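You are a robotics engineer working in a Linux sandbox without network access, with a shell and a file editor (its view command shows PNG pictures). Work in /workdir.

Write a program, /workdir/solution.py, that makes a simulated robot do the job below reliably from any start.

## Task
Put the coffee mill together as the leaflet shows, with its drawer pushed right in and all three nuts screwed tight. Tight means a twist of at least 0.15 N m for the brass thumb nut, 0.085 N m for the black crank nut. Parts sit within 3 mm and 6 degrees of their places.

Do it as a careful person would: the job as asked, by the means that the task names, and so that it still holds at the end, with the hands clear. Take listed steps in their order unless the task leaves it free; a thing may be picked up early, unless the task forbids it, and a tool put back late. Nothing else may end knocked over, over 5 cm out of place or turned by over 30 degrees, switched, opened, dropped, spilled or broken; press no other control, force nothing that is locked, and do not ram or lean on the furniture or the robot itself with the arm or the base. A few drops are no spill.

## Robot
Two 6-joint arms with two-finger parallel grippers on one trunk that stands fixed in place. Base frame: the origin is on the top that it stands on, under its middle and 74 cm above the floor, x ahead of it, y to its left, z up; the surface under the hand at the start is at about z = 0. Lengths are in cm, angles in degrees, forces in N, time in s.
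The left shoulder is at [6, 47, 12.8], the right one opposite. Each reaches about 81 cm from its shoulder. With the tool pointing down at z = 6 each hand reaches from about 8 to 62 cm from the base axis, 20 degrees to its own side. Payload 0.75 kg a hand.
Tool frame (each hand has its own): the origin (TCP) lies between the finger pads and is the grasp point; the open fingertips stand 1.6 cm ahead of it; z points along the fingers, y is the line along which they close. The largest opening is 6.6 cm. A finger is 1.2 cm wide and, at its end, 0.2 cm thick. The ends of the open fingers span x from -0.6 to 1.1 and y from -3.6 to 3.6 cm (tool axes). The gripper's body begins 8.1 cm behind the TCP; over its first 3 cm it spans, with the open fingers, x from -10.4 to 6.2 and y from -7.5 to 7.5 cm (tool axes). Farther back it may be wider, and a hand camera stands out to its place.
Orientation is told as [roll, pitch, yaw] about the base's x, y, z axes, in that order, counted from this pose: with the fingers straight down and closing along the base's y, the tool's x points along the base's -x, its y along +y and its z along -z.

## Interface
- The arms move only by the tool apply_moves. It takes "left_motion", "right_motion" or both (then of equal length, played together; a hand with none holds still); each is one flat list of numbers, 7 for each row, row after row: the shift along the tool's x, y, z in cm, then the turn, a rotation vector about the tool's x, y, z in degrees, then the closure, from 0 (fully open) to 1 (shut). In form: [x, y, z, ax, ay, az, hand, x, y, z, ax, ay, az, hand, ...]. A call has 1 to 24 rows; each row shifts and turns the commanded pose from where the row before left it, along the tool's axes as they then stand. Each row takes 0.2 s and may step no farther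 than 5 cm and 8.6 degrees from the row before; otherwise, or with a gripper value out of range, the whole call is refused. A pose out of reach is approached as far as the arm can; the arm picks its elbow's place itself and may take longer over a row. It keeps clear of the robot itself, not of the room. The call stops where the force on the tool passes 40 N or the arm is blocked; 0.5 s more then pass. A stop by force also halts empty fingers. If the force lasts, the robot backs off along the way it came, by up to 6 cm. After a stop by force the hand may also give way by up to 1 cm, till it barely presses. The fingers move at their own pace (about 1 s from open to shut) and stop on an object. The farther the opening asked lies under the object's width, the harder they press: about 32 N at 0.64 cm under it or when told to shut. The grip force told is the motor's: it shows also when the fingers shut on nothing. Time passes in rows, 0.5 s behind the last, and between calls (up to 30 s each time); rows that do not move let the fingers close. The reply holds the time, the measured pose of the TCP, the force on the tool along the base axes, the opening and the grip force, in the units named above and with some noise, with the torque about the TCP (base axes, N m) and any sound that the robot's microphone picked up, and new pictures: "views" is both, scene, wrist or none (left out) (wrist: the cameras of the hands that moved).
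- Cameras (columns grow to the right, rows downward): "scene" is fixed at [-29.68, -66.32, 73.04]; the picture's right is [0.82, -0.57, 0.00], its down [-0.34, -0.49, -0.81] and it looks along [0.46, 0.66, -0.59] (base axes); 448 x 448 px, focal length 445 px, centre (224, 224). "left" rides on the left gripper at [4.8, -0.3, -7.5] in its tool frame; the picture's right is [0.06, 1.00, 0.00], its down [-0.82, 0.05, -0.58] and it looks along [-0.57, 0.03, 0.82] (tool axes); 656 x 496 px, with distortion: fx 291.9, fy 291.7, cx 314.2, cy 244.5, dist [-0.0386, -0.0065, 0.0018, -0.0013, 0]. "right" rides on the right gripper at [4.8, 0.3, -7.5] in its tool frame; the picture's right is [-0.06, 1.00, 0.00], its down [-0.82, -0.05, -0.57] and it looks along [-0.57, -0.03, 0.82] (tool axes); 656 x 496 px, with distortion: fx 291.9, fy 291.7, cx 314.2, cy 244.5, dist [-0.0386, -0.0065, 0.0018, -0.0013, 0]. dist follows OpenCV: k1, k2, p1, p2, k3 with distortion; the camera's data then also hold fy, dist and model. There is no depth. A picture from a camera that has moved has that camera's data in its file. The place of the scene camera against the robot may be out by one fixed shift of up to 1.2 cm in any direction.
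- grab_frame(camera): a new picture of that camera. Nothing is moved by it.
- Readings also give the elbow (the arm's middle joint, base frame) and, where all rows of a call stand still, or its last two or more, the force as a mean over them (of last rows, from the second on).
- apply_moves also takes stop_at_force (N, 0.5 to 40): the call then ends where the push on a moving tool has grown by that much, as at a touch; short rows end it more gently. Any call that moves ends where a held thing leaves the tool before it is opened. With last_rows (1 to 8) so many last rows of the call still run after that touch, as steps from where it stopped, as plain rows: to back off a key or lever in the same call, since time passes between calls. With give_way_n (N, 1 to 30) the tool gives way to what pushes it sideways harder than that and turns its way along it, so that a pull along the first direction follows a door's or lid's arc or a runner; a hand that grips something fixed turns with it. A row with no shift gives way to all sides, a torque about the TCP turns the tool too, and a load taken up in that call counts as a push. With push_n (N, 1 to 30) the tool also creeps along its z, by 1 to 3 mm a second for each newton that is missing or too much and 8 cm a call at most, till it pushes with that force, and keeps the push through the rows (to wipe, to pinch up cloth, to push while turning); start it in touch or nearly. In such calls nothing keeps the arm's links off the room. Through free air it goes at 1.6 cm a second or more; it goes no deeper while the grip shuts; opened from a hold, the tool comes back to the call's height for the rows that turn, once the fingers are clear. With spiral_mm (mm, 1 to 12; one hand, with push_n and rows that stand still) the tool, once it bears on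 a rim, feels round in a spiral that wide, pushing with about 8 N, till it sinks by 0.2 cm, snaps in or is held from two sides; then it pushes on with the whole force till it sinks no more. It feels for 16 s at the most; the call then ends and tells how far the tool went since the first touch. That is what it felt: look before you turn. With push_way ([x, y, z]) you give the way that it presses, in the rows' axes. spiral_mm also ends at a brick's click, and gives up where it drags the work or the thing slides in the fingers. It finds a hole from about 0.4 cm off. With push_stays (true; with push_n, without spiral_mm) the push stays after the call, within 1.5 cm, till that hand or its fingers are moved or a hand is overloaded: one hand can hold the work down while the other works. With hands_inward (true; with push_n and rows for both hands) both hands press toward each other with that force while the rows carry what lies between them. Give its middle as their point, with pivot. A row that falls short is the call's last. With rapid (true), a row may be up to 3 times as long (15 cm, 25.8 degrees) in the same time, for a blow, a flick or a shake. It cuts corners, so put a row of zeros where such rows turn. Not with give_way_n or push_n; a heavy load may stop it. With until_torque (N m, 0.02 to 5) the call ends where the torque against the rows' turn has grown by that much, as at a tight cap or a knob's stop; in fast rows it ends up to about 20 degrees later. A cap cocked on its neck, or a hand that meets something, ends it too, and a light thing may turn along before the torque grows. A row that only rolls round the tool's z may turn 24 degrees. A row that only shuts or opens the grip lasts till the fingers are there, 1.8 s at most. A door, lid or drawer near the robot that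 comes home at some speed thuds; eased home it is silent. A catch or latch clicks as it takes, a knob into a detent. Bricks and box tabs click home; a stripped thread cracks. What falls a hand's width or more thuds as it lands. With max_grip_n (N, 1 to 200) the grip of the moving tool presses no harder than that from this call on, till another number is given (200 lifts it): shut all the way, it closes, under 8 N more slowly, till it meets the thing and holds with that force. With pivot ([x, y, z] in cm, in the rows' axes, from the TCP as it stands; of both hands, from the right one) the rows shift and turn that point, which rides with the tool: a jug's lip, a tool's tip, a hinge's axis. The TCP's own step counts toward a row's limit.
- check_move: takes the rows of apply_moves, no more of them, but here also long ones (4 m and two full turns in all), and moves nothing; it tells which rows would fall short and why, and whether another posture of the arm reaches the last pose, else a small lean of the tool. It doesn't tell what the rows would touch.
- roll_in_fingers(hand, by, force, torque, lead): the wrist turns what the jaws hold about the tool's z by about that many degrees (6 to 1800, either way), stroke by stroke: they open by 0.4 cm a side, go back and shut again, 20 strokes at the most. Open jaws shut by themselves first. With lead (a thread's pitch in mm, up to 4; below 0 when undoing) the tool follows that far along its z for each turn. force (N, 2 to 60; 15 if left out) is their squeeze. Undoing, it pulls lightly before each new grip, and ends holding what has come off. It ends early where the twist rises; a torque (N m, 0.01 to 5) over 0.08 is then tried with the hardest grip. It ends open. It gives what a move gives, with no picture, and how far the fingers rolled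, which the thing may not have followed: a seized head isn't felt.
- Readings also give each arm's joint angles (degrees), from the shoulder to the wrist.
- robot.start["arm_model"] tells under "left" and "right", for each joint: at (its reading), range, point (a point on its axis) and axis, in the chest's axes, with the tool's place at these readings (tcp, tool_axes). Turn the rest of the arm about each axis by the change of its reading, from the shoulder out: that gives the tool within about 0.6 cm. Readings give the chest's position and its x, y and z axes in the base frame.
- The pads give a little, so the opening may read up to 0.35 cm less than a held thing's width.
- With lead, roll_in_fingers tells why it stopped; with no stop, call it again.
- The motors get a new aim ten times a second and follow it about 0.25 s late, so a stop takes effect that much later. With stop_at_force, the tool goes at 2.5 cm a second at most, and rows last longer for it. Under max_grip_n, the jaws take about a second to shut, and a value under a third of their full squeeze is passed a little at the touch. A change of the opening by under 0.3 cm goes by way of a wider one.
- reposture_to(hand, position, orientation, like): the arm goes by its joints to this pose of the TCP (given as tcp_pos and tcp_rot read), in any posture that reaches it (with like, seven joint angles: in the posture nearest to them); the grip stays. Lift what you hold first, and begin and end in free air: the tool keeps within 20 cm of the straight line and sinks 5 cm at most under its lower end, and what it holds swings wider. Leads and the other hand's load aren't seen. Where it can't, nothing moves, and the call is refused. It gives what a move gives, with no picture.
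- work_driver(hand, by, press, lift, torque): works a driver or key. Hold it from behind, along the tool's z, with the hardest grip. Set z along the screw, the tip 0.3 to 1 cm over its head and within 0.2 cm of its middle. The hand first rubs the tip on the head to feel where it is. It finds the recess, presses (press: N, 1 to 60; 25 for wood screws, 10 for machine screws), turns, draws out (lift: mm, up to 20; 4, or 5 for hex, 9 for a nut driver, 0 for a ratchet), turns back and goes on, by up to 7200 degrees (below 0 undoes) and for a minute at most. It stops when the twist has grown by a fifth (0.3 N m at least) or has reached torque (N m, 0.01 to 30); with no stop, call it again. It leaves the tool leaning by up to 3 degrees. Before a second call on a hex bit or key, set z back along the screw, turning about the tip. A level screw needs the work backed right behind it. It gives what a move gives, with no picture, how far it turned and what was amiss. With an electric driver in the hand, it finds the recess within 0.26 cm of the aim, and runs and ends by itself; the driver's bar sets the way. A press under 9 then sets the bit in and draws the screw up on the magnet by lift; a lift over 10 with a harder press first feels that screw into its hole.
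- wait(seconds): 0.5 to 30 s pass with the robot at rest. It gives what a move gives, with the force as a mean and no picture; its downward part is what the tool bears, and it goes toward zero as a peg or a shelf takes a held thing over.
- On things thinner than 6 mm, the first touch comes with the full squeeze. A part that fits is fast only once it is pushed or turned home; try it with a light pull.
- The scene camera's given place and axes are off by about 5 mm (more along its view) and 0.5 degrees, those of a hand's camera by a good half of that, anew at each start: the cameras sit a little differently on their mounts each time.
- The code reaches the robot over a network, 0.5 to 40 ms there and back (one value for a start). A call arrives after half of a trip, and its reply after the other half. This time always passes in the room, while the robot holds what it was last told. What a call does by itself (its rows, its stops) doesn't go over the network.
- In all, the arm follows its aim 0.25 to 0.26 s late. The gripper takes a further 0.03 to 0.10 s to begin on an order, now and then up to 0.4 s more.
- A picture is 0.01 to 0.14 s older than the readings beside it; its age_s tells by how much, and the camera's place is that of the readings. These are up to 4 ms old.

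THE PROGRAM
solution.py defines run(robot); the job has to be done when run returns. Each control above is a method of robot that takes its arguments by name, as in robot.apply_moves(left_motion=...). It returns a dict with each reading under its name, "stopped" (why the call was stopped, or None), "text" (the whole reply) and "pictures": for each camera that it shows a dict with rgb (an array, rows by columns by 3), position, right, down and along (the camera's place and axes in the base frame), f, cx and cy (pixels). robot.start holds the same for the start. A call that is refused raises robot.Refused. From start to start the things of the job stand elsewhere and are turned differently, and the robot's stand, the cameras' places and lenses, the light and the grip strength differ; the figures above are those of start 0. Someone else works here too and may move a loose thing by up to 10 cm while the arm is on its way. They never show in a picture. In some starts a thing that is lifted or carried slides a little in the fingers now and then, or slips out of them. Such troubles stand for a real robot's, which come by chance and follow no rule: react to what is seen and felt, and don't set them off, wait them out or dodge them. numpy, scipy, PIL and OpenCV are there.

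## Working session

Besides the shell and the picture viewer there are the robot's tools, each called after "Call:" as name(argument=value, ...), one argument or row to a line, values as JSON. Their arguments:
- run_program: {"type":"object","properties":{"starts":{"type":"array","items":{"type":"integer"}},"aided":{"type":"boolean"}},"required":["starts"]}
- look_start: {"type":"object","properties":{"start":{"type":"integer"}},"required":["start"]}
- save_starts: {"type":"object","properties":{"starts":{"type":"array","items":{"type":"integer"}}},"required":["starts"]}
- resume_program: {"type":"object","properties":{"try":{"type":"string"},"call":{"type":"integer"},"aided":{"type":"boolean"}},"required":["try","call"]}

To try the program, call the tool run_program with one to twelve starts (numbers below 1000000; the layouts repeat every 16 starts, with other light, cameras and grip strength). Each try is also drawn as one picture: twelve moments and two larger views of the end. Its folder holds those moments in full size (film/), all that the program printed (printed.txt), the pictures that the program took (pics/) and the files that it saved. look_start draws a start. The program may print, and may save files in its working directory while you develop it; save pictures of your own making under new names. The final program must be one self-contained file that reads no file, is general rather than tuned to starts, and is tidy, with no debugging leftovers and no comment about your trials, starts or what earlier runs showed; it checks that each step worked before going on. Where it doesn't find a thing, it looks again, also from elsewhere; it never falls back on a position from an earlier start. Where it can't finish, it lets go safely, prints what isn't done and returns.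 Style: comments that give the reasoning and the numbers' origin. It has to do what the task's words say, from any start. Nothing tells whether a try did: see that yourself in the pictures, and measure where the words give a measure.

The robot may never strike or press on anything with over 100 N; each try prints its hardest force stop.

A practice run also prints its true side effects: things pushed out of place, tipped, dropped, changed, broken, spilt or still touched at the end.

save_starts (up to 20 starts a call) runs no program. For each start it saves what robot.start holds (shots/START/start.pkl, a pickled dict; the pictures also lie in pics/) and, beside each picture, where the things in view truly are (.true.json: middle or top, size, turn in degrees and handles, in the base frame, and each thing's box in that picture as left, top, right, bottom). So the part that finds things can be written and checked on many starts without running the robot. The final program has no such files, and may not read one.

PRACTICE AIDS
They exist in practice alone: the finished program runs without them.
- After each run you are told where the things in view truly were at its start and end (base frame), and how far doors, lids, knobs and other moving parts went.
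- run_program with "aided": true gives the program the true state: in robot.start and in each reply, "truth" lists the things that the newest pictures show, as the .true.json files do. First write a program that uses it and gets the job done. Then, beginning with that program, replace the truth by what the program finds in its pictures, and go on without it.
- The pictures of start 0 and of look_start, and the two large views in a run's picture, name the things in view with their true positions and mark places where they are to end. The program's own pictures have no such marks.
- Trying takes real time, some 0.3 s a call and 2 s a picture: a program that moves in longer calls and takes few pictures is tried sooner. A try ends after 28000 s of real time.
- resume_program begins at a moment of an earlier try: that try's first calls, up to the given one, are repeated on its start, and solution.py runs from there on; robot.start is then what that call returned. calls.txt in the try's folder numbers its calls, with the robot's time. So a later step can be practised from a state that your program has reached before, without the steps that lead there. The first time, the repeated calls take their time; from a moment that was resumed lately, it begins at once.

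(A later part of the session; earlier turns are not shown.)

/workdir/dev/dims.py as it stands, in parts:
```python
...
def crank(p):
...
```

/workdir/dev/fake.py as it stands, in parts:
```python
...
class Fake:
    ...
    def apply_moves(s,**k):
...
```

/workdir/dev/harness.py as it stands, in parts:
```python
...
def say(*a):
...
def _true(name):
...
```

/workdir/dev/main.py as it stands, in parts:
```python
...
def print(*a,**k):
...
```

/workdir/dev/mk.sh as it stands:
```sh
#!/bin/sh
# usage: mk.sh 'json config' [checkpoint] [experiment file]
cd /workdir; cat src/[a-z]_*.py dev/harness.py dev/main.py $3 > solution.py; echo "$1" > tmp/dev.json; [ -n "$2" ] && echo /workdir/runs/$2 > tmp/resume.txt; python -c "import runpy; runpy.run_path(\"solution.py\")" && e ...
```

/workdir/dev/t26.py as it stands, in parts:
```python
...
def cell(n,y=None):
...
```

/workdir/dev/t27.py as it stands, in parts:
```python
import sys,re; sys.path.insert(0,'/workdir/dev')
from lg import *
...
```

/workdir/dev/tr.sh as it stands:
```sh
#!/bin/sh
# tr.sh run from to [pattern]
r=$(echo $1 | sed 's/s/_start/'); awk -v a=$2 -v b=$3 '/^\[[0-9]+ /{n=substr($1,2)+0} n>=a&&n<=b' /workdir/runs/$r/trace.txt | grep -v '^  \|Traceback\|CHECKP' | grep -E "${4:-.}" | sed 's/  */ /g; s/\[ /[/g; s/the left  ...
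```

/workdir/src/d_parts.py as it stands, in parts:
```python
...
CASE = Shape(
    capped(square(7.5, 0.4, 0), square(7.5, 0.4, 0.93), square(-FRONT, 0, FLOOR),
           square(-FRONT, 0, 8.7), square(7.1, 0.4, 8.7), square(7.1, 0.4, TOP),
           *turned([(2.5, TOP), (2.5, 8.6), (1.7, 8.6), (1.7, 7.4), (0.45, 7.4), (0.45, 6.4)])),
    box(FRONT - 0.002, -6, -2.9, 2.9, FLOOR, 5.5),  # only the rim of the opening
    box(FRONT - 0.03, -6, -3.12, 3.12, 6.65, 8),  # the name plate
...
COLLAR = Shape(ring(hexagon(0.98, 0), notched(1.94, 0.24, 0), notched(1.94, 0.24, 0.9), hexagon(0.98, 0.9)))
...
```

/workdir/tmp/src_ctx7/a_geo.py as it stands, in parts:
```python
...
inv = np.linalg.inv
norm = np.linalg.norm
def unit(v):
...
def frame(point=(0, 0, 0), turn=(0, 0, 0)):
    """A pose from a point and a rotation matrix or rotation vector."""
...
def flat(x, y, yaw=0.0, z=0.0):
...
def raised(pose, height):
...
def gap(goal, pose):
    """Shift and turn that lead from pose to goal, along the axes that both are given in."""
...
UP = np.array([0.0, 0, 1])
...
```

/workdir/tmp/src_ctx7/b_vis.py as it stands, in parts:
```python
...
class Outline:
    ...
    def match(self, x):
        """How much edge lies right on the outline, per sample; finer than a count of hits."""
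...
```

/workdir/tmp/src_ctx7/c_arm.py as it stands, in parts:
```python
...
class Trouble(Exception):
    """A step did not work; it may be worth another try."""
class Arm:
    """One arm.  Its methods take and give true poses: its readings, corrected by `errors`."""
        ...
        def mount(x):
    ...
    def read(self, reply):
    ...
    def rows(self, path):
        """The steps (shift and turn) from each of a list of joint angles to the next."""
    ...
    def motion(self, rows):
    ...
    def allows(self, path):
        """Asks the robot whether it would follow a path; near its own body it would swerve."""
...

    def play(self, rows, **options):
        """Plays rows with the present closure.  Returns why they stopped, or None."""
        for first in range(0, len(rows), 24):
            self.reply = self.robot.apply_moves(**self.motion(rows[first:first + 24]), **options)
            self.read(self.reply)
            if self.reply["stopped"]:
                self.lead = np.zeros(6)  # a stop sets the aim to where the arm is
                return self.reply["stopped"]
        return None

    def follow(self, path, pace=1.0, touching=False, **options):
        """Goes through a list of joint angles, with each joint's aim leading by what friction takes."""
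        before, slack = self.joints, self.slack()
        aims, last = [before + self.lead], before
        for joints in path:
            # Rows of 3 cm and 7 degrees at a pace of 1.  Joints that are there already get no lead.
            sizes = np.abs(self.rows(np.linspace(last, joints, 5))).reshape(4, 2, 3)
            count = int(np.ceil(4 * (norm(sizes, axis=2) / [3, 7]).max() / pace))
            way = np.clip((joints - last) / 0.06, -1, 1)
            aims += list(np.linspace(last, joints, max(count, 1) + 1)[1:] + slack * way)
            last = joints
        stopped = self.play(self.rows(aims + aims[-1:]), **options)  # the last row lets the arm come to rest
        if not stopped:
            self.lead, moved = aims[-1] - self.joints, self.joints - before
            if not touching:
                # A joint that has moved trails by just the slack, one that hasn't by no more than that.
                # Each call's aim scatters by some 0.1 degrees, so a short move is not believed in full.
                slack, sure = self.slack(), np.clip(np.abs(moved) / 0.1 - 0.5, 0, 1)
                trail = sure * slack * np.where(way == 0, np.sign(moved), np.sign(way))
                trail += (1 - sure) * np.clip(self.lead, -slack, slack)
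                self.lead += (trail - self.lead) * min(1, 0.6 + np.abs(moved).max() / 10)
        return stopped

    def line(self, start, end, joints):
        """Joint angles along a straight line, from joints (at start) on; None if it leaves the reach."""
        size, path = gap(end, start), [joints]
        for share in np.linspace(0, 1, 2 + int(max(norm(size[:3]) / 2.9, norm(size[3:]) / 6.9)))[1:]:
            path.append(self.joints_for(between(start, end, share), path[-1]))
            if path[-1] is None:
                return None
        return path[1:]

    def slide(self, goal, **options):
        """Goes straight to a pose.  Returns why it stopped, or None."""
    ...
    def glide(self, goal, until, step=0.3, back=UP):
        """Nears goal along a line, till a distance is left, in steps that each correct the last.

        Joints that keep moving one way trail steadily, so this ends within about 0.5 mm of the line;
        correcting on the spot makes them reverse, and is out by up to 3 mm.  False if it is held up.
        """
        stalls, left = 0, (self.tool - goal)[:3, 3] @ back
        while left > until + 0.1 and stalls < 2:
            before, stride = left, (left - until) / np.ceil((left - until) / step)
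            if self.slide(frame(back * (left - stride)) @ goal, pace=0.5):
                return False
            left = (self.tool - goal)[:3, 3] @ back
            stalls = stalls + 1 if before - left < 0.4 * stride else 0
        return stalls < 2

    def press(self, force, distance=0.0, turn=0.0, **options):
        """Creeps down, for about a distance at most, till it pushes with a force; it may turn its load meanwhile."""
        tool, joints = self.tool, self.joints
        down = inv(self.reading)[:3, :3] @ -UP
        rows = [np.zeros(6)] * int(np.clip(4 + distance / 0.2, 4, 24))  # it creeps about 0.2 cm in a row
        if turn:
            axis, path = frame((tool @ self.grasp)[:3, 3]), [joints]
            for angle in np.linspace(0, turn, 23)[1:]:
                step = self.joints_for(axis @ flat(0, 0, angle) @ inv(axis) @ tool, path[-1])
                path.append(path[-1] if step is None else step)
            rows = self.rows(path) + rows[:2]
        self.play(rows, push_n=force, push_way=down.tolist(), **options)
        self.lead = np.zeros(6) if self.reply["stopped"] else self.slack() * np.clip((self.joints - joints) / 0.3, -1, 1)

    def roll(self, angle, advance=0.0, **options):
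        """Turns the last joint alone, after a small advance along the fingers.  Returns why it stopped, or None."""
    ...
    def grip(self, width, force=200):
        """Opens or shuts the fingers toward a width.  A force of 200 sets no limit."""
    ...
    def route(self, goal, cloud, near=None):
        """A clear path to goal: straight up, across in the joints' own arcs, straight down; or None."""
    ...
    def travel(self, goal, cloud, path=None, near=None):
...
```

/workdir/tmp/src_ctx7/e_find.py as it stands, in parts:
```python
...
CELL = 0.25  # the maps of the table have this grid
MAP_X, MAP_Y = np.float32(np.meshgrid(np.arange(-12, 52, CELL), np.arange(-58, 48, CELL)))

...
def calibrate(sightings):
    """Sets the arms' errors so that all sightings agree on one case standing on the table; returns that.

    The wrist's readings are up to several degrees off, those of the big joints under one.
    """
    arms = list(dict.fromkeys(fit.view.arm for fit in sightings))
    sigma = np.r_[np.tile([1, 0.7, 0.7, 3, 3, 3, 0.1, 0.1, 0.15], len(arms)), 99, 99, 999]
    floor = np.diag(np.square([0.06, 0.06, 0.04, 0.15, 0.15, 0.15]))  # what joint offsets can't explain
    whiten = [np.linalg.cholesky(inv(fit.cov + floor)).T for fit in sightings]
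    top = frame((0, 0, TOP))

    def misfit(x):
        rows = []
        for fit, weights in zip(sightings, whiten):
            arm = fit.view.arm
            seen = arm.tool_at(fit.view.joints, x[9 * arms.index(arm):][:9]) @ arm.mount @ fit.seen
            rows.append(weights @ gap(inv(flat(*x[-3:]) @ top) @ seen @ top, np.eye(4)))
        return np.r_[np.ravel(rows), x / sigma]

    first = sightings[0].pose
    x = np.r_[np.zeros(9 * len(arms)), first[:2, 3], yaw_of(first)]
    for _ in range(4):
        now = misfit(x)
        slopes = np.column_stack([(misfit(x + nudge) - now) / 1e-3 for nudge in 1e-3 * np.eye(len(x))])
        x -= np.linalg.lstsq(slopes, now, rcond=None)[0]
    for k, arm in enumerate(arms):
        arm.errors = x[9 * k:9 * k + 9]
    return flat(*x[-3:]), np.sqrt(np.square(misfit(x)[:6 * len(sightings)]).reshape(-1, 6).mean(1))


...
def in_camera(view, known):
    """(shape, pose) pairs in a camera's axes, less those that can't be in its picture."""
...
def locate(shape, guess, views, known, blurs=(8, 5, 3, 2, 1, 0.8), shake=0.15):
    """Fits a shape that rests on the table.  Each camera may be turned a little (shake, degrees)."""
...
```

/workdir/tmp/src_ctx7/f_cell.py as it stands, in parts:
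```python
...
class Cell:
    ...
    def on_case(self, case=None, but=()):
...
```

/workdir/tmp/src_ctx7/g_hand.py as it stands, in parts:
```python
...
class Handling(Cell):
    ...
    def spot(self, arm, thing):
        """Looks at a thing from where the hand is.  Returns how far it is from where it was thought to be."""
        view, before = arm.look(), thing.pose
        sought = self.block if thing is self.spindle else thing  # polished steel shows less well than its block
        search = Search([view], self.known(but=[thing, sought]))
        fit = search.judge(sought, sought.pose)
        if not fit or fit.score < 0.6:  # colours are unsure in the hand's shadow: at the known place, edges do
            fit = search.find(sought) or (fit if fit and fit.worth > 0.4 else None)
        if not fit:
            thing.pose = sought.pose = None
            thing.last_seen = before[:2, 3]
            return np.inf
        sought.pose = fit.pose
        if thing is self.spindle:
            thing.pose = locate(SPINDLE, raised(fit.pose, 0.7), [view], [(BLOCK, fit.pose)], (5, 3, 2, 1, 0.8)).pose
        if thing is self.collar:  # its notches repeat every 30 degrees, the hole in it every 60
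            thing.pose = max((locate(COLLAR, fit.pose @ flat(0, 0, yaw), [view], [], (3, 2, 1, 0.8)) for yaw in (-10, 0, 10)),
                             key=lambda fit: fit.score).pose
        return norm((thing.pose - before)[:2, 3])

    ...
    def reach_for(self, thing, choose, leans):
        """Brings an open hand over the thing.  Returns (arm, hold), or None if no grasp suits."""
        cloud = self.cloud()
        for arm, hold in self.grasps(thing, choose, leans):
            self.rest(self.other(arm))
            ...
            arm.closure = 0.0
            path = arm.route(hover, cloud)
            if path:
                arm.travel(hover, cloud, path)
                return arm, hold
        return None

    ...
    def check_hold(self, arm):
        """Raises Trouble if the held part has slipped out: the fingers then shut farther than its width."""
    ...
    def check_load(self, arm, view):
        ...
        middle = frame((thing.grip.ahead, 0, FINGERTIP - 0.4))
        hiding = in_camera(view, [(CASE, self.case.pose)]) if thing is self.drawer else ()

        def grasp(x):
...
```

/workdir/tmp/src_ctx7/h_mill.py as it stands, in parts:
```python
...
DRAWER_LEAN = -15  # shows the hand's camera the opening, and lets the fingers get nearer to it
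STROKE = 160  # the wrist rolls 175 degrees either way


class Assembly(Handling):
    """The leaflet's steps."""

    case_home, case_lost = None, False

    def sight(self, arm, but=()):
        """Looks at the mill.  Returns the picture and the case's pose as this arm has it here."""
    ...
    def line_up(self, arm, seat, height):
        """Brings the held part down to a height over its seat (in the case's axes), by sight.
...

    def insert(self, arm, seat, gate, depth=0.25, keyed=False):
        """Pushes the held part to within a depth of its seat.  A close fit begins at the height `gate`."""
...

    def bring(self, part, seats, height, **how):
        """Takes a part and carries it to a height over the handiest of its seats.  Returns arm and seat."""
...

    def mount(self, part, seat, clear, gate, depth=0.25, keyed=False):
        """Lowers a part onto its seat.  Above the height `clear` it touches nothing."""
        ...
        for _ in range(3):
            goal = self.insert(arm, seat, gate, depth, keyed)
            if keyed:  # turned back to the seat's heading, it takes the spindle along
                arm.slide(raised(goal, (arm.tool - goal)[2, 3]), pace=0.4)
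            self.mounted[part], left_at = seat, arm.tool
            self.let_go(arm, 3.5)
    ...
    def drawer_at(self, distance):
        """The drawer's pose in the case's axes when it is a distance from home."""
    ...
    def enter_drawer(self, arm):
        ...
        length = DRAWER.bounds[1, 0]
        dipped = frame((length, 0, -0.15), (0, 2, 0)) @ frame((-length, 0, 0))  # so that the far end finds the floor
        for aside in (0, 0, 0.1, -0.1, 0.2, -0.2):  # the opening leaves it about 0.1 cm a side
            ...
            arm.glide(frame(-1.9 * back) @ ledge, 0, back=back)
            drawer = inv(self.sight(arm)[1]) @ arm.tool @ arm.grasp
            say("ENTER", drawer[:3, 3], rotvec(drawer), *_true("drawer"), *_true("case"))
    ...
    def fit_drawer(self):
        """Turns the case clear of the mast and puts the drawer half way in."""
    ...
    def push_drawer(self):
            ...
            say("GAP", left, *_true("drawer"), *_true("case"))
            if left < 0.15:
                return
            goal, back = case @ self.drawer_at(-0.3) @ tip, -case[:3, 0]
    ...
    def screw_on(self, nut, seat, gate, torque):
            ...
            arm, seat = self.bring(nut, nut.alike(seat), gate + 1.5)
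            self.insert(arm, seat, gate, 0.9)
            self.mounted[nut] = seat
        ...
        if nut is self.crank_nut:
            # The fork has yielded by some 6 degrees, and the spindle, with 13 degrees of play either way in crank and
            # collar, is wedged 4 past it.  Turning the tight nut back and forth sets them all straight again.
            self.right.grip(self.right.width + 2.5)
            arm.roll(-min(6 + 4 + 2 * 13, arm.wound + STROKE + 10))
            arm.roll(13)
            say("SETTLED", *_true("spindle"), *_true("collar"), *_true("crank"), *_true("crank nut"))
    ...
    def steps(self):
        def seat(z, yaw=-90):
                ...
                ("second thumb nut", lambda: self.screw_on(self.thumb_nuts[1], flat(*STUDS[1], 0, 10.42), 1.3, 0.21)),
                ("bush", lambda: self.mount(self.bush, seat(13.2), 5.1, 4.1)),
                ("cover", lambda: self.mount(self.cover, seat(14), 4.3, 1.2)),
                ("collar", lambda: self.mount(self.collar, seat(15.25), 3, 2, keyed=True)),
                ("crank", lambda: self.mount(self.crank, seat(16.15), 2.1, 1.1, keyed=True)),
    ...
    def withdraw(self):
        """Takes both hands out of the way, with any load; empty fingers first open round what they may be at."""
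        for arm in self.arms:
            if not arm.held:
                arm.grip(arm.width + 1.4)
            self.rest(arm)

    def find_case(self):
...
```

```bash
cd /workdir; grep -n "touching" src/*.py; cat > dev/ed.py <<'E'
def sub(f,a,b,n=1):
    f='/workdir/src/'+f; s=open(f).read(); assert s.count(a)>=1,(f,a); assert n!=1 or s.count(a)==1,(f,a,s.count(a)); open(f,'w').write(s.replace(a,b))
def block(f,start,end,new):
    f='/workdir/src/'+f; s=open(f).read(); assert s.count(start)==1,(f,start,s.count(start)); i=s.index(start); j=s.index(end,i+1) if end else len(s); open(f,'w').write(s[:i]+new+s[j:])
E
python - <<'E'
import sys; sys.path.insert(0,'/workdir/dev')
from ed import *
block('c_arm.py','    def play(self','    def line(self','''    def play(self, rows, **options):
        """Plays rows with the present closure.  Returns why they stopped, or None."""
        for first in range(0, len(rows), 24):
            self.reply = self.robot.apply_moves(**self.motion(rows[first:first + 24]), **options)
            self.read(self.reply)
            if self.reply["stopped"] or "out of reach" in self.reply["text"]:
                self.lead = np.zeros(6)  # a stop sets the aim to where the arm is
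                return self.reply["stopped"] or f"the {self.name} arm falls short of its way"
        return None

    def follow(self, path, pace=1.0, wiggle=0.0):
        """Goes through a list of joint angles, with each joint's aim leading by what friction takes.

        The last joint may wiggle to and fro meanwhile, by so many degrees, once in eight rows.
        """
        before, slack = self.joints, self.slack()
        aims, last = [before + self.lead], before
        for joints in path:
            # Rows of 3 cm and 7 degrees at a pace of 1.  Joints that are there already get no lead.
            sizes = np.abs(self.rows(np.linspace(last, joints, 5))).reshape(4, 2, 3)
            count = int(np.ceil(4 * (norm(sizes, axis=2) / [3, 7]).max() / pace))
            way = np.clip((joints - last) / 0.06, -1, 1)
            aims += list(np.linspace(last, joints, max(count, 1) + 1)[1:] + slack * way)
            last = joints
        aims = np.array(aims)
        aims[:, 5] += wiggle * np.sin(np.linspace(0, 2 * np.pi * (len(aims) // 8), len(aims)))
        stopped = self.play(self.rows([*aims, aims[-1]]))  # the last row lets the arm come to rest
        if not stopped:
            # A joint that has moved trails by just the slack, one that hasn't by no more than that.
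            # Each call's aim scatters by some 0.1 degrees, so a short move is not believed in full.
            self.lead, moved = aims[-1] - self.joints, self.joints - before
            slack, sure = self.slack(), np.clip(np.abs(moved) / 0.1 - 0.5, 0, 1)
            trail = sure * slack * np.where(way == 0, np.sign(moved), np.sign(way))
            trail += (1 - sure) * np.clip(self.lead, -slack, slack)
            self.lead += (trail - self.lead) * min(1, 0.6 + np.abs(moved).max() / 10)
        return stopped

''')
block('c_arm.py','        stalls, left = 0,','    def press(self','''        missed, left = [], (self.tool - goal)[:3, 3] @ back
        while left > until + 0.1:
            before, stride = left, (left - until) / np.ceil((left - until) / step)
            if self.slide(frame(back * (left - stride)) @ goal, pace=0.5):
                return False
            left = (self.tool - goal)[:3, 3] @ back
            missed = missed + [stride - before + left] if before - left < 0.4 * stride else []
            if len(missed) > 1 and sum(missed) > 0.55:  # friction alone can swallow up to 0.5 cm
                return False
        return True

''')
sub('g_hand.py','''            thing.pose = max((locate(COLLAR, fit.pose @ flat(0, 0, yaw), [view], [], (3, 2, 1, 0.8)) for yaw in (-10, 0, 10)),
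                             key=lambda fit: fit.score).pose
''','''            fits = [locate(COLLAR, fit.pose @ flat(0, 0, yaw), [view], [], (3, 2, 1, 0.8)) for yaw in range(-10, 50, 10)]
            thing.pose = max(fits, key=lambda fit: fit.outlines[0].match(fit.x)).pose
''')
sub('g_hand.py','''            path = arm.route(hover, cloud)
            if path:
                arm.travel(hover, cloud, path)
''','''            path = arm.route(hover, cloud)
            down = path and arm.line(hover, raised(thing.pose @ hold, -0.3), path[-1])
            if down and arm.allows(path + down):
                arm.travel(hover, cloud, path)
''')
sub('g_hand.py','''        hiding = in_camera(view, [(CASE, self.case.pose)]) if thing is self.drawer else ()
''','''        hiding = in_camera(view, [(CASE, self.case.pose), *self.on_case(but=[thing])])
''')
block('h_mill.py','    def insert(self','    def bring(self','''    def push_down(self, arm, goal, depth, tricks):
        """Presses the held part toward a goal, with one trick after the other where it sticks.  Returns the height left."""
        height = (arm.tool - goal)[2, 3]
        for trick in ({}, *tricks):
            sinking = True
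            while sinking:
                arm.press(4, height, **trick)
                before, height, trick = height, (arm.tool - goal)[2, 3], {}
                self.check_hold(arm)
                if height < depth:
                    return height
                sinking = height < before - 0.3
        return height

    def insert(self, arm, seat, gate, depth, tricks):
        """Pushes the held part to within a depth of its seat.  A close fit begins at the height `gate`."""
        for aside in ((0, 0), (0, 0), (0.1, 0), (-0.1, 0), (0, 0.1), (0, -0.1)):  # sight can be a millimetre out
            goal = self.line_up(arm, flat(*aside) @ seat, gate + 0.25)
            arm.slide(raised(goal, gate - 0.2), pace=0.5)  # pressing drifts aside, so the fit is entered first
            height = self.push_down(arm, goal, depth, tricks)
            if height < depth:  # the hand sinks as well where the part tips or slides in the fingers
                off = gap(inv(self.sight(arm)[1]) @ arm.tool @ arm.grasp, seat)
                say("SUNK", height, off, *_true(arm.held.name))
                if off[2] < depth + 0.2 and norm(off[3:5]) < 8:
                    return goal
            elif height < gate - 1.5:  # it is through this fit, and has met another
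                gate = height + 0.1
            arm.slide(raised(arm.tool, gate + 1.4 - height), pace=0.3)
        raise Trouble(f"the {arm.held.name} does not go in")

''')
sub('h_mill.py','''    def mount(self, part, seat, clear, gate, depth=0.25, keyed=False):''','''    def mount(self, part, seat, clear, gate, depth=0.25, tricks=()):''')
sub('h_mill.py','''            goal = self.insert(arm, seat, gate, depth, keyed)
            if keyed:  # turned back to the seat's heading, it takes the spindle along
                arm.slide(raised(goal, (arm.tool - goal)[2, 3]), pace=0.4)
''','''            goal = self.insert(arm, seat, gate, depth, tricks)
            if tricks is KEYED:  # to and fro brings the spindle, with its play, to the seat's heading too
                axis = frame((goal @ arm.grasp)[:3, 3])
                goal = raised(goal, (arm.tool - goal)[2, 3])
                for turn in (2 * PLAY, -PLAY, 0):
                    arm.slide(axis @ flat(0, 0, turn) @ inv(axis) @ goal, pace=0.6)
''')
sub('h_mill.py','''STROKE = 160  # the wrist rolls 175 degrees either way
''','''STROKE = 160  # the wrist rolls 175 degrees either way
PLAY = 13  # how far collar and crank turn either way on the spindle's hexagon

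# What helps a part that sticks.  Feeling round suits small parts only: it tips large ones in the fingers.
SMALL = {"spiral_mm": 4}, {"spiral_mm": 6}
KEYED = {"turn": 40}, {"turn": -45}, {"turn": -30}  # a hexagon meets its hole somewhere within 60 degrees
''')
sub('h_mill.py','self.insert(arm, seat, gate, 0.9)','self.insert(arm, seat, gate, 0.9, SMALL)')
sub('h_mill.py','seat(13.2), 5.1, 4.1)','seat(13.2), 5.1, 4.1, tricks=SMALL)')
sub('h_mill.py','keyed=True','tricks=KEYED',2)
sub('h_mill.py','''            # The fork has yielded by some 6 degrees, and the spindle, with 13 degrees of play either way in crank and
            # collar, is wedged 4 past it.  Turning the tight nut back and forth sets them all straight again.
''','''            # The fork has yielded by some 6 degrees, and the spindle is wedged 4 past its play in the crank.
            # Turning the tight nut back and forth sets spindle, collar and crank straight again.
''')
sub('h_mill.py','min(6 + 4 + 2 * 13,','min(6 + 4 + 2 * PLAY,')
sub('h_mill.py','arm.roll(13)','arm.roll(PLAY)')
block('h_mill.py','        dipped = frame(','            drawer = inv(self.sight(arm)[1]) @ arm.tool','''        dipped = frame((length, 0, -0.25), (0, 3, 0)) @ frame((-length, 0, 0))  # so that the far end finds the floor
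        for aside in (0, 0, 0.2, -0.2):
            for _ in range(3):
                case = self.sight(arm)[1]
                back, slope = -case[:3, 0], unit(case[:3, 2] * 0.6 - case[:3, 0])
                ledge = case @ self.drawer_at(length + 0.3) @ frame((0, aside, 0)) @ dipped @ inv(arm.grasp)
                off = gap(frame(1.5 * slope) @ ledge, arm.tool)
                arm.slide(frame(1.5 * slope) @ ledge)
                if norm(off[:3]) < 0.5 and norm(off[3:]) < 1.5:
                    break
            arm.glide(ledge, 0, back=slope)
            # The opening leaves it 0.1 cm a side.  The wiggle swings the far end by 0.3 cm, so that it finds its way in.
            arm.slide(frame(-1.9 * back - 0.1 * UP) @ ledge, pace=1 / 60, wiggle=2.2)
''')
sub('h_mill.py','''        for _ in range(4):
            arm.closure = 0.0
            arm.travel(raised(self.case.pose @ self.mounted[self.drawer] @ frame((-1.3''','''        for pushes in range(4):
            arm.closure = 0.0
            arm.travel(raised(self.case.pose @ self.mounted[self.drawer] @ frame((-1.3''')
sub('h_mill.py','''            if left < 0.15:
''','''            if left < 0.1 + 0.12 * pushes:  # a drawer that is home shows a gap of about 0.15 cm
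''')
sub('h_mill.py','''        for arm in self.arms:
            if arm.held:
                arm.grip(0)
                try:''','''        for arm in self.arms:
            arm.lead = np.zeros(6)
            if arm.held:
                arm.grip(0)
                try:''')
sub('e_find.py','np.arange(-12, 52, CELL)','np.arange(-10, 52, CELL)')
E
sed -n '/def enter_drawer/,/def fit_drawer/p' src/h_mill.py; cat dev/smoke.py | head -40
```

```text
src/c_arm.py:219:    def follow(self, path, pace=1.0, touching=False, **options):
src/c_arm.py:233:            if not touching:
    def enter_drawer(self, arm):
        """Rests the held drawer's far end on the ledge before the opening, and slides it half way in."""
        length = DRAWER.bounds[1, 0]
        dipped = frame((length, 0, -0.25), (0, 3, 0)) @ frame((-length, 0, 0))  # so that the far end finds the floor
        for aside in (0, 0, 0.2, -0.2):
            for _ in range(3):
                case = self.sight(arm)[1]
                back, slope = -case[:3, 0], unit(case[:3, 2] * 0.6 - case[:3, 0])
                ledge = case @ self.drawer_at(length + 0.3) @ frame((0, aside, 0)) @ dipped @ inv(arm.grasp)
                off = gap(frame(1.5 * slope) @ ledge, arm.tool)
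                arm.slide(frame(1.5 * slope) @ ledge)
                if norm(off[:3]) < 0.5 and norm(off[3:]) < 1.5:
                    break
            arm.glide(ledge, 0, back=slope)
            # The opening leaves it 0.1 cm a side.  The wiggle swings the far end by 0.3 cm, so that it finds its way in.
            arm.slide(frame(-1.9 * back - 0.1 * UP) @ ledge, pace=1 / 60, wiggle=2.2)
            drawer = inv(self.sight(arm)[1]) @ arm.tool @ arm.grasp
            say("ENTER", drawer[:3, 3], rotvec(drawer), *_true("drawer"), *_true("case"))
            if drawer[0, 3] + length > FRONT + 0.6:  # else it has only pushed the case along
                onward = (ledge - arm.tool)[:3, 3] @ back + FRONT - drawer[0, 3] - ENTERED
                arm.glide(frame(-onward * back) @ ledge, 0, 0.7, back)  # along the line that has worked
                return
            arm.slide(frame(1.5 * slope) @ ledge, pace=0.4)
        raise Trouble("the drawer does not go in")

    def fit_drawer(self):
"""runs the new steps on the kinematic stand-in with vision stubbed, to catch plain errors"""
from t26 import *
import builtins
S.say=lambda *a:None; S._true=lambda n:(); S._txt=lambda r:''
c=cell(int(sys.argv[1]),2); F=c.robot
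Assembly.sight=lambda s,a,but=():(None,s.case.pose)
class X: pass
def insp(s,v,case,part,*a):
    f=X(); f.pose=s.mounted[part]; f.score=.9; f.x=np.zeros(6); return f
Assembly.inspect=insp; Handling.spot=lambda s,a,t:0; Handling.check_load=lambda s,a,v:None; Arm.look=lambda a:None
g=Arm.grip
def grip(a,w,force=200):
    r=g(a,w,force)
    if w==0: a.width=WIDTH; a.closure=1-WIDTH/6.6
    return r
Arm.grip=grip
def press(a,f,d=0,**k): a.slide(raised(a.tool,-d))
Arm.press=press
ro=Arm.roll
def roll(a,angle,adv=0,**k):
    for _ in range(40): ro(a,angle/40,adv/40)
    a.torque=np.array([0,0,.3 if k or angle==2.5 else a.torque[2]]); a.reply={}
Arm.roll=roll
tk=Handling.take
def take(s,t,*a,**k):
    global WIDTH; WIDTH=t.grip.width; return tk(s,t,*a,**k)
Handling.take=take
mv=Assembly.move_case
def move(s,g):
    global WIDTH; WIDTH=4.65; return mv(s,g)
Assembly.move_case=move
for name,f in c.steps()[1:]:
    t=F.t
    try: f()
    except Trouble as e: print('TROUBLE',e)
    print(name,'%.0f'%(F.t-t),end='; ')
```

```bash
cd /workdir/dev; python smoke.py 10; echo; python smoke.py 5; cd ..; dev/mk.sh '{"until":"ring burr","cap":900}'
```

```text
TROUBLE the left arm can't go straight to [13.7  1.7 13.6]
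drawer 6; 
drawer 64; drawer right in 19; case back in its place 17; spindle 74; ring burr 68; hopper 46; first thumb nut 272; second thumb nut 266; bush 44; cover 68; collar 49; crank 46; crank nut 317; hands clear 5; builtTraceback (most recent call last):
  File "/workdir/dev/smoke.py", line 34, in <module>
    try: f()
         ~^^
  File "/workdir/tmp/sol_10111.py", line 1647, in push_drawer
KeyError: <sol.Thing object at 0x7efce263afd0>
```

Call:
run_program(
  starts=[4,9,11,12,13,14],
  aided=true,
)

```text
start 4: the program ran to its end; ended at 315 s after 280 calls; force stops 0; side effects: none; picture: runs/024_start4/film.png
truly, at the start (base frame, cm): small grounds drawer middle [6.3, 16.7, 2.4], turned -83.0 degrees; steel burr spindle middle [4.7, 27.3, 6.6], turned -115.0 degrees; grey ring burr middle [14.2, 27.4, 1.1], turned -72.0 degrees; green iron hopper middle [32.3, 24.0, 2.0], turned -91.0 degrees; white bearing bush middle [11.7, -28.3, 1.0], turned -101.0 degrees; brass hopper cover middle [23.2, -17.0, 0.6], turned -92.0 degrees; black notched collar middle [20.3, -29.6, 0.5], turned -109.0 degrees; balanced steel crank middle [12.1, -15.1, 1.6], turned -123.0 degrees; brass thumb nut middle [7.3, -5.5, 1.3], turned -63.0 degrees; brass thumb nut middle [-1.1, -18.9, 1.3], turned -72.0 degrees; black crank nut middle [1.1, -25.0, 1.0], turned -54.0 degrees; leaflet middle [41.3, -30.7, 13.3], turned -91.0 degrees
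truly, at the end (base frame, cm): small grounds drawer middle [15.9, 0.0, 3.6], turned -91.0 degrees; steel burr spindle middle [18.4, 0.0, 12.2], turned -91.0 degrees; grey ring burr middle [18.4, -0.1, 9.7], turned -88.0 degrees; green iron hopper middle [32.3, 24.0, 2.0], turned -91.0 degrees; white bearing bush middle [11.7, -28.3, 1.0], turned -101.0 degrees; brass hopper cover middle [23.2, -17.0, 0.6], turned -92.0 degrees; black notched collar middle [20.3, -29.6, 0.5], turned -109.0 degrees; balanced steel crank middle [12.1, -15.1, 1.6], turned -123.0 degrees; brass thumb nut middle [7.3, -5.5, 1.3], turned -63.0 degrees; brass thumb nut middle [-1.1, -18.9, 1.3], turned -72.0 degrees; black crank nut middle [1.1, -25.0, 1.0], turned -54.0 degrees; cherry mill case middle [18.3, -0.1, 5.9], turned -91.0 degrees; leaflet middle [41.3, -30.7, 13.3], turned -91.0 degrees; beech spindle block middle [4.7, 27.4, 0.9], turned -115.0 degrees
The mill is put together.
t 315

start 9: the program ran to its end; ended at 332 s after 289 calls; force stops 0; side effects: none; picture: runs/024_start9/film.png
truly, at the start (base frame, cm): small grounds drawer middle [3.2, 12.2, 2.4], turned -89.0 degrees; steel burr spindle middle [-0.6, 25.0, 6.6], turned -63.0 degrees; grey ring burr middle [9.8, 27.9, 1.1], turned -119.0 degrees; green iron hopper middle [28.3, 20.6, 2.0], turned -99.0 degrees; white bearing bush middle [13.4, -33.0, 1.0], turned -90.0 degrees; brass hopper cover middle [22.5, -22.4, 0.6], turned -104.0 degrees; black notched collar middle [20.8, -33.6, 0.5], turned -72.0 degrees; balanced steel crank middle [10.4, -23.1, 1.6], turned -115.0 degrees; brass thumb nut middle [4.5, -8.0, 1.3], turned -116.0 degrees; black crank nut middle [3.3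, -33.7, 1.0], turned -98.0 degrees; leaflet middle [41.3, -34.8, 13.3], turned -93.0 degrees; cherry mill case middle [18.5, -3.0, 5.9], turned -90.0 degrees
truly, at the end (base frame, cm): small grounds drawer middle [15.6, -1.2, 3.6], turned -91.0 degrees; steel burr spindle middle [18.1, -1.2, 12.2], turned -32.0 degrees; grey ring burr middle [18.2, -1.2, 9.7], turned -106.0 degrees; green iron hopper middle [28.3, 20.6, 2.0], turned -99.0 degrees; white bearing bush middle [13.4, -33.0, 1.0], turned -90.0 degrees; brass hopper cover middle [22.5, -22.4, 0.6], turned -104.0 degrees; black notched collar middle [20.8, -33.6, 0.5], turned -72.0 degrees; balanced steel crank middle [10.4, -23.1, 1.6], turned -115.0 degrees; brass thumb nut middle [4.5, -8.0, 1.3], turned -116.0 degrees; black crank nut middle [3.3, -33.7, 1.0], turned -98.0 degrees; cherry mill case middle [18.1, -1.2, 5.9], turned -91.0 degrees; leaflet middle [41.3, -34.8, 13.3], turned -93.0 degrees; beech spindle block middle [-0.5, 25.1, 0.9], turned -63.0 degrees
The mill is put together.
t 332

start 11: the program ran to its end; ended at 320 s after 288 calls; force stops 0; side effects: none; picture: runs/024_start11/film.png
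truly, at the start (base frame, cm): small grounds drawer middle [13.0, 17.1, 2.4], turned -65.0 degrees; steel burr spindle middle [5.0, 30.6, 6.6], turned -95.0 degrees; grey ring burr middle [24.6, 31.8, 1.1], turned -61.0 degrees; green iron hopper middle [34.5, 16.1, 2.0], turned -87.0 degrees; white bearing bush middle [3.1, -26.4, 1.0], turned -53.0 degrees; brass hopper cover middle [21.6, -16.6, 0.6], turned -114.0 degrees; black notched collar middle [23.3, -28.1, 0.5], turned -75.0 degrees; balanced steel crank middle [10.0, -15.1, 1.6], turned -100.0 degrees; brass thumb nut middle [7.9, -5.3, 1.3], turned -96.0 degrees; brass thumb nut middle [-2.9, -17.2, 1.3], turned -65.0 degrees; black crank nut middle [7.8, -29.9, 1.0], turned -64.0 degrees; leaflet middle [40.0, -24.1, 13.3], turned -89.0 degrees
truly, at the end (base frame, cm): small grounds drawer middle [16.1, 0.0, 3.6], turned -90.0 degrees; steel burr spindle middle [18.5, -0.1, 12.2], turned 151.0 degrees; grey ring burr middle [18.5, -0.1, 9.7], turned -106.0 degrees; green iron hopper middle [34.5, 16.1, 2.0], turned -87.0 degrees; white bearing bush middle [3.1, -26.4, 1.0], turned -53.0 degrees; brass hopper cover middle [21.6, -16.6, 0.6], turned -114.0 degrees; black notched collar middle [23.3, -28.1, 0.5], turned -75.0 degrees; balanced steel crank middle [10.0, -15.1, 1.6], turned -100.0 degrees; brass thumb nut middle [7.9, -5.3, 1.3], turned -96.0 degrees; brass thumb nut middle [-2.9, -17.2, 1.3], turned -65.0 degrees; black crank nut middle [7.8, -29.9, 1.0], turned -64.0 degrees; cherry mill case middle [18.5, 0.0, 5.9], turned -90.0 degrees; leaflet middle [40.0, -24.1, 13.3], turned -89.0 degrees; beech spindle block middle [5.0, 30.8, 0.9], turned -95.0 degrees
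The mill is put together.
t 320

start 12: the program ran to its end; ended at 325 s after 294 calls; force stops 0; side effects: none; picture: runs/024_start12/film.png
truly, at the start (base frame, cm): small grounds drawer middle [13.7, 16.7, 2.4], turned -86.0 degrees; steel burr spindle middle [6.5, 32.0, 6.6], turned -81.0 degrees; grey ring burr middle [20.5, 26.5, 1.1], turned -53.0 degrees; green iron hopper middle [35.7, 16.5, 2.0], turned -119.0 degrees; white bearing bush middle [20.0, -29.7, 1.0], turned -115.0 degrees; brass hopper cover middle [22.7, -14.3, 0.6], turned -88.0 degrees; black notched collar middle [25.3, -26.7, 0.5], turned -74.0 degrees; balanced steel crank middle [11.9, -16.2, 1.6], turned -104.0 degrees; brass thumb nut middle [5.9, -13.7, 1.3], turned -79.0 degrees; brass thumb nut middle [1.0, -17.9, 1.3], turned -84.0 degrees; black crank nut middle [5.9, -24.7, 1.0], turned -84.0 degrees; leaflet middle [40.0, -16.2, 13.3], turned -92.0 degrees
truly, at the end (base frame, cm): small grounds drawer middle [16.2, 0.3, 3.6], turned -91.0 degrees; steel burr spindle middle [18.6, 0.3, 12.2], turned -127.0 degrees; grey ring burr middle [18.6, 0.2, 9.7], turned -68.0 degrees; green iron hopper middle [35.7, 16.5, 2.0], turned -119.0 degrees; white bearing bush middle [20.0, -29.7, 1.0], turned -115.0 degrees; brass hopper cover middle [22.7, -14.3, 0.6], turned -88.0 degrees; black notched collar middle [25.3, -26.7, 0.5], turned -74.0 degrees; balanced steel crank middle [11.9, -16.2, 1.6], turned -104.0 degrees; brass thumb nut middle [5.9, -13.7, 1.3], turned -79.0 degrees; brass thumb nut middle [1.0, -17.9, 1.3], turned -84.0 degrees; black crank nut middle [5.9, -24.7, 1.0], turned -84.0 degrees; cherry mill case middle [18.6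, 0.3, 5.9], turned -91.0 degrees; leaflet middle [40.0, -16.2, 13.3], turned -92.0 degrees; beech spindle block middle [6.5, 32.0, 0.9], turned -81.0 degrees
The mill is put together.
t 325

start 13: the program ran to its end; ended at 326 s after 279 calls; force stops 0; side effects: none; picture: runs/024_start13/film.png
truly, at the start (base frame, cm): small grounds drawer middle [10.3, 17.7, 2.4], turned -86.0 degrees; steel burr spindle middle [5.6, 29.0, 6.6], turned -73.0 degrees; grey ring burr middle [16.4, 30.1, 1.1], turned -88.0 degrees; green iron hopper middle [25.7, 21.5, 2.0], turned -90.0 degrees; white bearing bush middle [13.1, -29.0, 1.0], turned -63.0 degrees; brass hopper cover middle [20.6, -12.6, 0.6], turned -78.0 degrees; black notched collar middle [20.5, -24.7, 0.5], turned -89.0 degrees; balanced steel crank middle [10.5, -14.3, 1.6], turned -83.0 degrees; brass thumb nut middle [8.1, 2.5, 1.3], turned -94.0 degrees; brass thumb nut middle [-0.4, -10.0, 1.3], turned -121.0 degrees; cherry mill case middle [18.5, 2.0, 5.9], turned -90.0 degrees; leaflet middle [40.6, -24.2, 13.3], turned -94.0 degrees; beech spindle block middle [5.6, 29.0, 0.9], turned -73.0 degrees
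truly, at the end (base frame, cm): small grounds drawer middle [15.9, -0.1, 3.6], turned -90.0 degrees; steel burr spindle middle [18.4, -0.2, 12.2], turned 90.0 degrees; grey ring burr middle [18.3, -0.2, 9.7], turned -97.0 degrees; green iron hopper middle [25.7, 21.5, 2.0], turned -90.0 degrees; white bearing bush middle [13.1, -29.0, 1.0], turned -63.0 degrees; brass hopper cover middle [20.6, -12.6, 0.6], turned -78.0 degrees; black notched collar middle [20.5, -24.7, 0.5], turned -89.0 degrees; balanced steel crank middle [10.5, -14.3, 1.6], turned -83.0 degrees; brass thumb nut middle [8.1, 2.5, 1.3], turned -94.0 degrees; brass thumb nut middle [-0.4, -10.0, 1.3], turned -121.0 degrees; cherry mill case middle [18.3, -0.1, 5.9], turned -90.0 degrees; leaflet middle [40.6, -24.2, 13.3], turned -94.0 degrees; beech spindle block middle [5.6, 29.1, 0.9], turned -73.0 degrees
The mill is put together.
t 326

start 14: the program ran to its end; ended at 312 s after 279 calls; force stops 0; side effects: none; picture: runs/024_start14/film.png
truly, at the start (base frame, cm): small grounds drawer middle [8.2, 15.6, 2.4], turned -85.0 degrees; steel burr spindle middle [2.7, 26.0, 6.6], turned -84.0 degrees; grey ring burr middle [14.6, 33.4, 1.1], turned -89.0 degrees; green iron hopper middle [33.3, 14.3, 2.0], turned -98.0 degrees; white bearing bush middle [-0.3, -23.2, 1.0], turned -101.0 degrees; brass hopper cover middle [21.2, -15.9, 0.6], turned -82.0 degrees; black notched collar middle [16.7, -28.3, 0.5], turned -94.0 degrees; balanced steel crank middle [11.5, -15.9, 1.6], turned -96.0 degrees; brass thumb nut middle [-2.4, -16.9, 1.3], turned -125.0 degrees; leaflet middle [39.4, -29.2, 13.3], turned -91.0 degrees
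truly, at the end (base frame, cm): small grounds drawer middle [16.1, -0.1, 3.6], turned -91.0 degrees; steel burr spindle middle [18.5, -0.1, 12.2], turned -31.0 degrees; grey ring burr middle [18.6, -0.1, 9.7], turned 119.0 degrees; green iron hopper middle [33.3, 14.3, 2.0], turned -98.0 degrees; white bearing bush middle [-0.3, -23.2, 1.0], turned -101.0 degrees; brass hopper cover middle [21.2, -15.9, 0.6], turned -82.0 degrees; black notched collar middle [16.7, -28.3, 0.5], turned -94.0 degrees; balanced steel crank middle [11.5, -15.9, 1.6], turned -96.0 degrees; brass thumb nut middle [4.6, -10.2, 1.3], turned -98.0 degrees; brass thumb nut middle [-2.4, -16.9, 1.3], turned -125.0 degrees; cherry mill case middle [18.6, -0.1, 5.9], turned -91.0 degrees; leaflet middle [39.4, -29.2, 13.3], turned -91.0 degrees; beech spindle block middle [2.9, 26.1, 0.9], turned -84.0 degrees
The mill is put together.
t 312
```

```bash
cd /workdir; for s in 4 9 11 12 13 14; do echo == $s; W=170 dev/tr.sh 024s$s 1 999 'ENTER|GAP|SUNK|TROUBLE|STOP'; done; python dev/ins.py 024s4 024s9 024s11 024s12 024s13 024s14; cd dev; sed -i 's/except Trouble as e: print(.TROUBLE.,e)/except Trouble as e: import traceback; traceback.print_exc(); print(c.left.joints,c.right.joints); break/' smoke.py; python smoke.py 10 2>&1 | tail -12
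```

```text
== 4
[123 159] ENTER [-15.29 -0.1 1.25] [-0.07 0.22 0.2 ] TRUE [9.5, 7.8] y-113 t0 z1.3 TRUE [19.9, 3.3] y-113 t0 z0.0
[140 175] GAP 5.499 TRUE [12.8, 6.5] y-114 t1 z1.1 TRUE [19.9, 3.3] y-114 t0 z0.0
[162 194] GAP 0.145 TRUE [17.7, 4.3] y-114 t0 z1.2 TRUE [19.9, 3.3] y-114 t0 z0.0
[215 251] SUNK -0.038 [-0.04 -0.05 -0.08 0.25 0.48 0.09] TRUE [18.4, 0.0] y-91 t0 z6.3
[276 312] SUNK 0.501 [-0.03 -0.07 0.47 -1.08 0.03 0.16] TRUE [18.4, -0.1] y-87 t1 z8.9
== 9
[122 158] ENTER [-16.66 -0.18 1.1 ] [-0.28 -0.06 -0.92] TRUE [8.4, 6.4] y-122 t1 z1.0 TRUE [19.5, -0.1] y-121 t0 z0.0
[138 179] ENTER [-15.25 -0.25 1.14] [0.33 -0.6 0.78] TRUE [9.8, 5.6] y-120 t1 z1.1 TRUE [19.5, -0.1] y-121 t0 z0.0
[154 194] GAP 5.380 TRUE [12.8, 4.0] y-122 t1 z1.1 TRUE [19.5, -0.1] y-121 t0 z0.0
[178 215] GAP 0.215 TRUE [17.4, 1.2] y-121 t0 z1.2 TRUE [19.5, -0.1] y-121 t0 z0.0
[239 280] SUNK -0.050 [-0.07 -0.04 -0.11 0.12 0.32 -1.49] TRUE [18.1, -1.2] y-32 t0 z6.3
[285 328] SUNK 0.385 [-0.03 -0.05 0.4 -0.16 -0.04 -0.79] TRUE [18.2, -1.2] y-106 t0 z8.9
== 11
[129 161] ENTER [-15.23 -0.03 1.35] [-0.06 1.48 0.1 ] TRUE [10.6, 7.7] y-113 t1 z1.2 TRUE [20.9, 3.2] y-113 t0 z0.0
[146 176] GAP 5.126 TRUE [14.0, 6.2] y-113 t1 z1.1 TRUE [20.9, 3.2] y-113 t0 z0.0
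[169 196] GAP 0.069 TRUE [18.7, 4.2] y-113 t0 z1.2 TRUE [20.9, 3.2] y-113 t0 z0.0
[239 267] SUNK -0.055 [0.05 -0.03 -0.05 0.44 0.38 0.23] TRUE [18.5, -0.1] y151 t1 z6.3
[284 315] SUNK 0.390 [0.04 -0.12 0.4 -0.57 0.05 0.08] TRUE [18.5, -0.2] y-106 t0 z8.9
== 12
[128 160] ENTER [-15.07 -0.03 1.37] [-0.21 1.21 0.19] TRUE [11.0, 8.0] y-115 t1 z1.2 TRUE [21.0, 3.3] y-115 t0 z0.0
[141 170] GAP 7.012 TRUE [12.4, 7.2] y-114 t1 z1.0 TRUE [21.0, 3.3] y-115 t0 z0.0
[166 192] GAP 0.106 TRUE [18.8, 4.3] y-115 t0 z1.2 TRUE [21.0, 3.3] y-115 t0 z0.0
[226 254] SUNK -0.163 [0.05 -0.02 -0.2 0.13 -0.38 -0.06] TRUE [18.5, 0.3] y-127 t1 z6.3
[290 320] SUNK 0.549 [0.04 0.04 0.59 0.46 0.4 -0.3 ] TRUE [18.6, 0.2] y-68 t0 z9.0
== 13
[128 164] ENTER [-14.96 -0.06 1.32] [-0.37 1.23 -0.26] TRUE [9.7, 8.4] y-113 t1 z1.2 TRUE [19.9, 4.1] y-113 t0 z0.0
[144 181] GAP 5.450 TRUE [12.7, 7.2] y-113 t1 z1.1 TRUE [19.9, 4.1] y-113 t0 z0.0
[166 202] GAP 0.181 TRUE [17.6, 5.1] y-113 t0 z1.2 TRUE [19.9, 4.1] y-113 t0 z0.0
[228 269] SUNK -0.062 [0.14 -0.16 -0.1 0.42 -0.32 3.7 ] TRUE [18.4, -0.2] y90 t1 z6.3
[275 320] SUNK 0.467 [-0.06 -0.07 0.47 -0.37 -0.07 -0.32] TRUE [18.3, -0.2] y-97 t0 z9.0
== 14
[125 158] ENTER [-14.98 -0.18 1.51] [-0.34 1.84 0.27] TRUE [10.1, 7.4] y-113 t2 z1.2 TRUE [20.2, 3.3] y-113 t0 z0.0
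[143 174] GAP 5.343 TRUE [13.1, 6.3] y-113 t1 z1.1 TRUE [20.2, 3.3] y-113 t0 z0.0
[165 193] GAP 0.108 TRUE [18.0, 4.3] y-113 t0 z1.2 TRUE [20.2, 3.3] y-113 t0 z0.0
[221 251] SUNK -0.122 [0.02 -0.05 -0.13 0.23 0.34 -0.92] TRUE [18.5, -0.1] y-31 t0 z6.3
[275 309] SUNK 0.755 [-0.03 -0.03 0.74 -0.24 -0.08 -0.61] TRUE [18.6, -0.2] y120 t0 z9.2
== spindle
024s4 |T(1,0) p-0.04(0,-9)t0
024s9 |T(1,0) p-0.05(-1,-6)t0
024s11 |T(3,1) p-0.05(11,-5)t1
024s12 |T(2,-5) p-0.17(3,1)t1
024s13 |T(-3,0) p-0.06(12,-19)t1
024s14 |T(-1,2) p-0.12(2,-5)t0
== ring burr
024s4 |F(4,5) p0.50(-6,-1)t1
024s9 |T(-5,-3) p0.39(2,-5)t0
024s11 |T(-3,-2) p0.39(3,-6)t0
024s12 |T(3,7) p1.32(2,3)t2 |T(-0,5) p0.55(2,0)t0
024s13 |T(-1,1) p0.47(-4,-5)t0
024s14 |T(3,-5) p0.76(-6,-4)t0
Traceback (most recent call last):
  File "/workdir/dev/smoke.py", line 34, in <module>
    try: f()
         ~^^
  File "/workdir/tmp/sol_10316.py", line 1638, in fit_drawer
  File "/workdir/dev/smoke.py", line 30, in move
    global WIDTH; WIDTH=4.65; return mv(s,g)
                                     ~~^^^^^
  File "/workdir/tmp/sol_10316.py", line 1558, in move_case
  File "/workdir/tmp/sol_10316.py", line 633, in slide
sol.Trouble: the left arm can't go straight to [13.7  1.7 13.6]
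[ 80.64  86.35 -55.34   0.3  148.86  -9.53] [ 13.95 -21.62 115.21  -0.02  86.01  -0.11]
```

```bash
cd /workdir/dev; cat fake.py | head -60; cat t26.py | head -30
```

```text
from scipy.spatial.transform import Rotation
import pickle,numpy as np,importlib.util,sys,time
def load(path='/workdir/solution.py'):
    sp=importlib.util.spec_from_file_location('sol',path); m=importlib.util.module_from_spec(sp); sys.modules['sol']=m; sp.loader.exec_module(m); return m
class Fake:
    """kinematic stand-in, to catch plain errors before a real try"""
    class Refused(Exception): pass
    def __init__(s,S,n):
        s.S=S; s.start=pickle.load(open(f'/workdir/shots/{n}/start.pkl','rb')); s.o=dict(s.start); s.arms={h:S.Arm(s,h) for h in('left','right')}; s.n=0; s.t=0
    def apply_moves(s,**k):
        S=s.S; s.n+=1
        for h,a in s.arms.items():
            if h+'_motion' not in k: continue
            R=np.reshape(k[h+'_motion'],(-1,7)); T=a.reading; q=a.joints; s.t+=.5+.2*len(R)
            for r in R:
                assert 0<=r[6]<=1 and np.linalg.norm(r[:3])<=5 and np.linalg.norm(r[3:6])<=8.6,r
                T=T@S.twist(r); q=a.unchain(T,q)
            s.o.update({h+'_tcp_pos':T[:3,3],h+'_tcp_rot':Rotation.from_matrix(T[:3,:3]@S.FINGERS_DOWN).as_euler('xyz',degrees=True),h+'_joint angles':np.insert(q,2,0),h+'_width':6.6*(1-r[6])}); a.read(s.o)
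        return dict(s.o)
    def check_move(s,**k): return {'text':'every row is in reach'}
    def grab_frame(s,camera):
        a=s.arms[camera]; C=a.reading@a.told_mount
        if getattr(s,'pics',None):
            p=min((d['pic'] for d in s.pics if d['name']==camera),key=lambda p:np.linalg.norm(p['position']-C[:3,3])+20*np.linalg.norm(p['right']-C[:3,0])); return {'pictures':{camera:p}}
        return {'pictures':{camera:dict(s.start['pictures'][camera],position=C[:3,3],right=C[:3,0],down=C[:3,1],along=C[:3,2])}}
if __name__=='__main__':
    import os; os.chdir('/workdir/tmp'); S=load(); r=Fake(S,int(sys.argv[1])); r.pics=len(sys.argv)>2 and pickle.load(open(f'/workdir/runs/{sys.argv[2]}/log.pkl','rb'))['log']; t=time.time(); S.run(r); print('calls',r.n,'sim',r.t,'cpu',time.time()-t)
"""offline feasibility of drawer, fork and grasps over all layouts"""
from lg import *
import time,traceback
def cell(n,y=None):
    r=fake.Fake(S,n); c=Assembly(r); T=layout(n); c.surveyed=True; nuts=list(c.thumb_nuts)
    key={'spindle block':c.block,'spindle':c.spindle,'drawer':c.drawer,'ring burr':c.burr,'iron hopper':c.hopper,'bush':c.bush,'cover':c.cover,'collar':c.collar,'steel crank':c.crank,'crank nut':c.crank_nut,'leaflet':c.leaflet,'case':c.case}
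    for k,p in T:
        t=key.get(k) or (nuts.pop(0) if nuts else None)
        if t: t.pose=p
    if c.block.pose is None and c.spindle.pose is not None: c.block.pose=raised(c.spindle.pose,-.7)
    if c.case.pose is None:
        if y is None: return None
        c.case.pose=flat(18.5,y)
    for a in c.arms: c.rest(a)
    return c
if __name__=='__main__':
  for n in map(int,sys.argv[1:]):
    c=cell(n)
    for c in [c] if c else [cell(n,2),cell(n,-3)]:
        t0=time.time()
        try: g=c.room_for_drawer(c.left)
        except Exception as e: print(n,'FAIL',c.case.pose[1,3],traceback.format_exc()[-100:],[t.name for t in c.loose if t.pose is None]); continue
        here=c.case.pose; c.case.pose=g; G=next(c.grasps(c.drawer,[g@c.drawer_at(OFFERED)],[DRAWER_LEAN]),(c.case,np.eye(4)))
        print(n,'case',here[:2,3],'move',gap(g,here)[[0,1,5]],'drawer',c.drawer.pose[:2,3],'%.0f'%yaw_of(c.drawer.pose),G[0].name,'lean %.0f'%(180-tilt_of(G[1])),'%.1fs'%(time.time()-t0))
```

```bash
cd /workdir/dev; cat > t29.py <<'E'
from t26 import *
S.say=lambda *a:None; S._true=lambda n:(); S._txt=lambda r:''
c=cell(10,2); Assembly.sight=lambda s,a,but=():(None,s.case.pose)
f=Arm.follow
def follow(a,path,**k):
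    print('follow',a.name,a.joints.round(1),'->',np.array(path).round(1)); r=f(a,path,**k); print('   at',a.joints.round(1),a.lead); return r
Arm.follow=follow
try: c.fit_drawer()
except Trouble as e: print(e)
E
python t29.py
```

```text
follow left [ 13.9  80.7 -92.8   0.4 191.4   0.2] -> [[80.4 21.  77.  -0.  82.1 -9.7]]
   at [ 80.6  86.4 -55.3   0.3 148.9  -9.5] [ 0.12 -0.75  0.45 -0.12 -0.27 -0.13]
the left arm can't go straight to [13.7  1.7 13.6]
```

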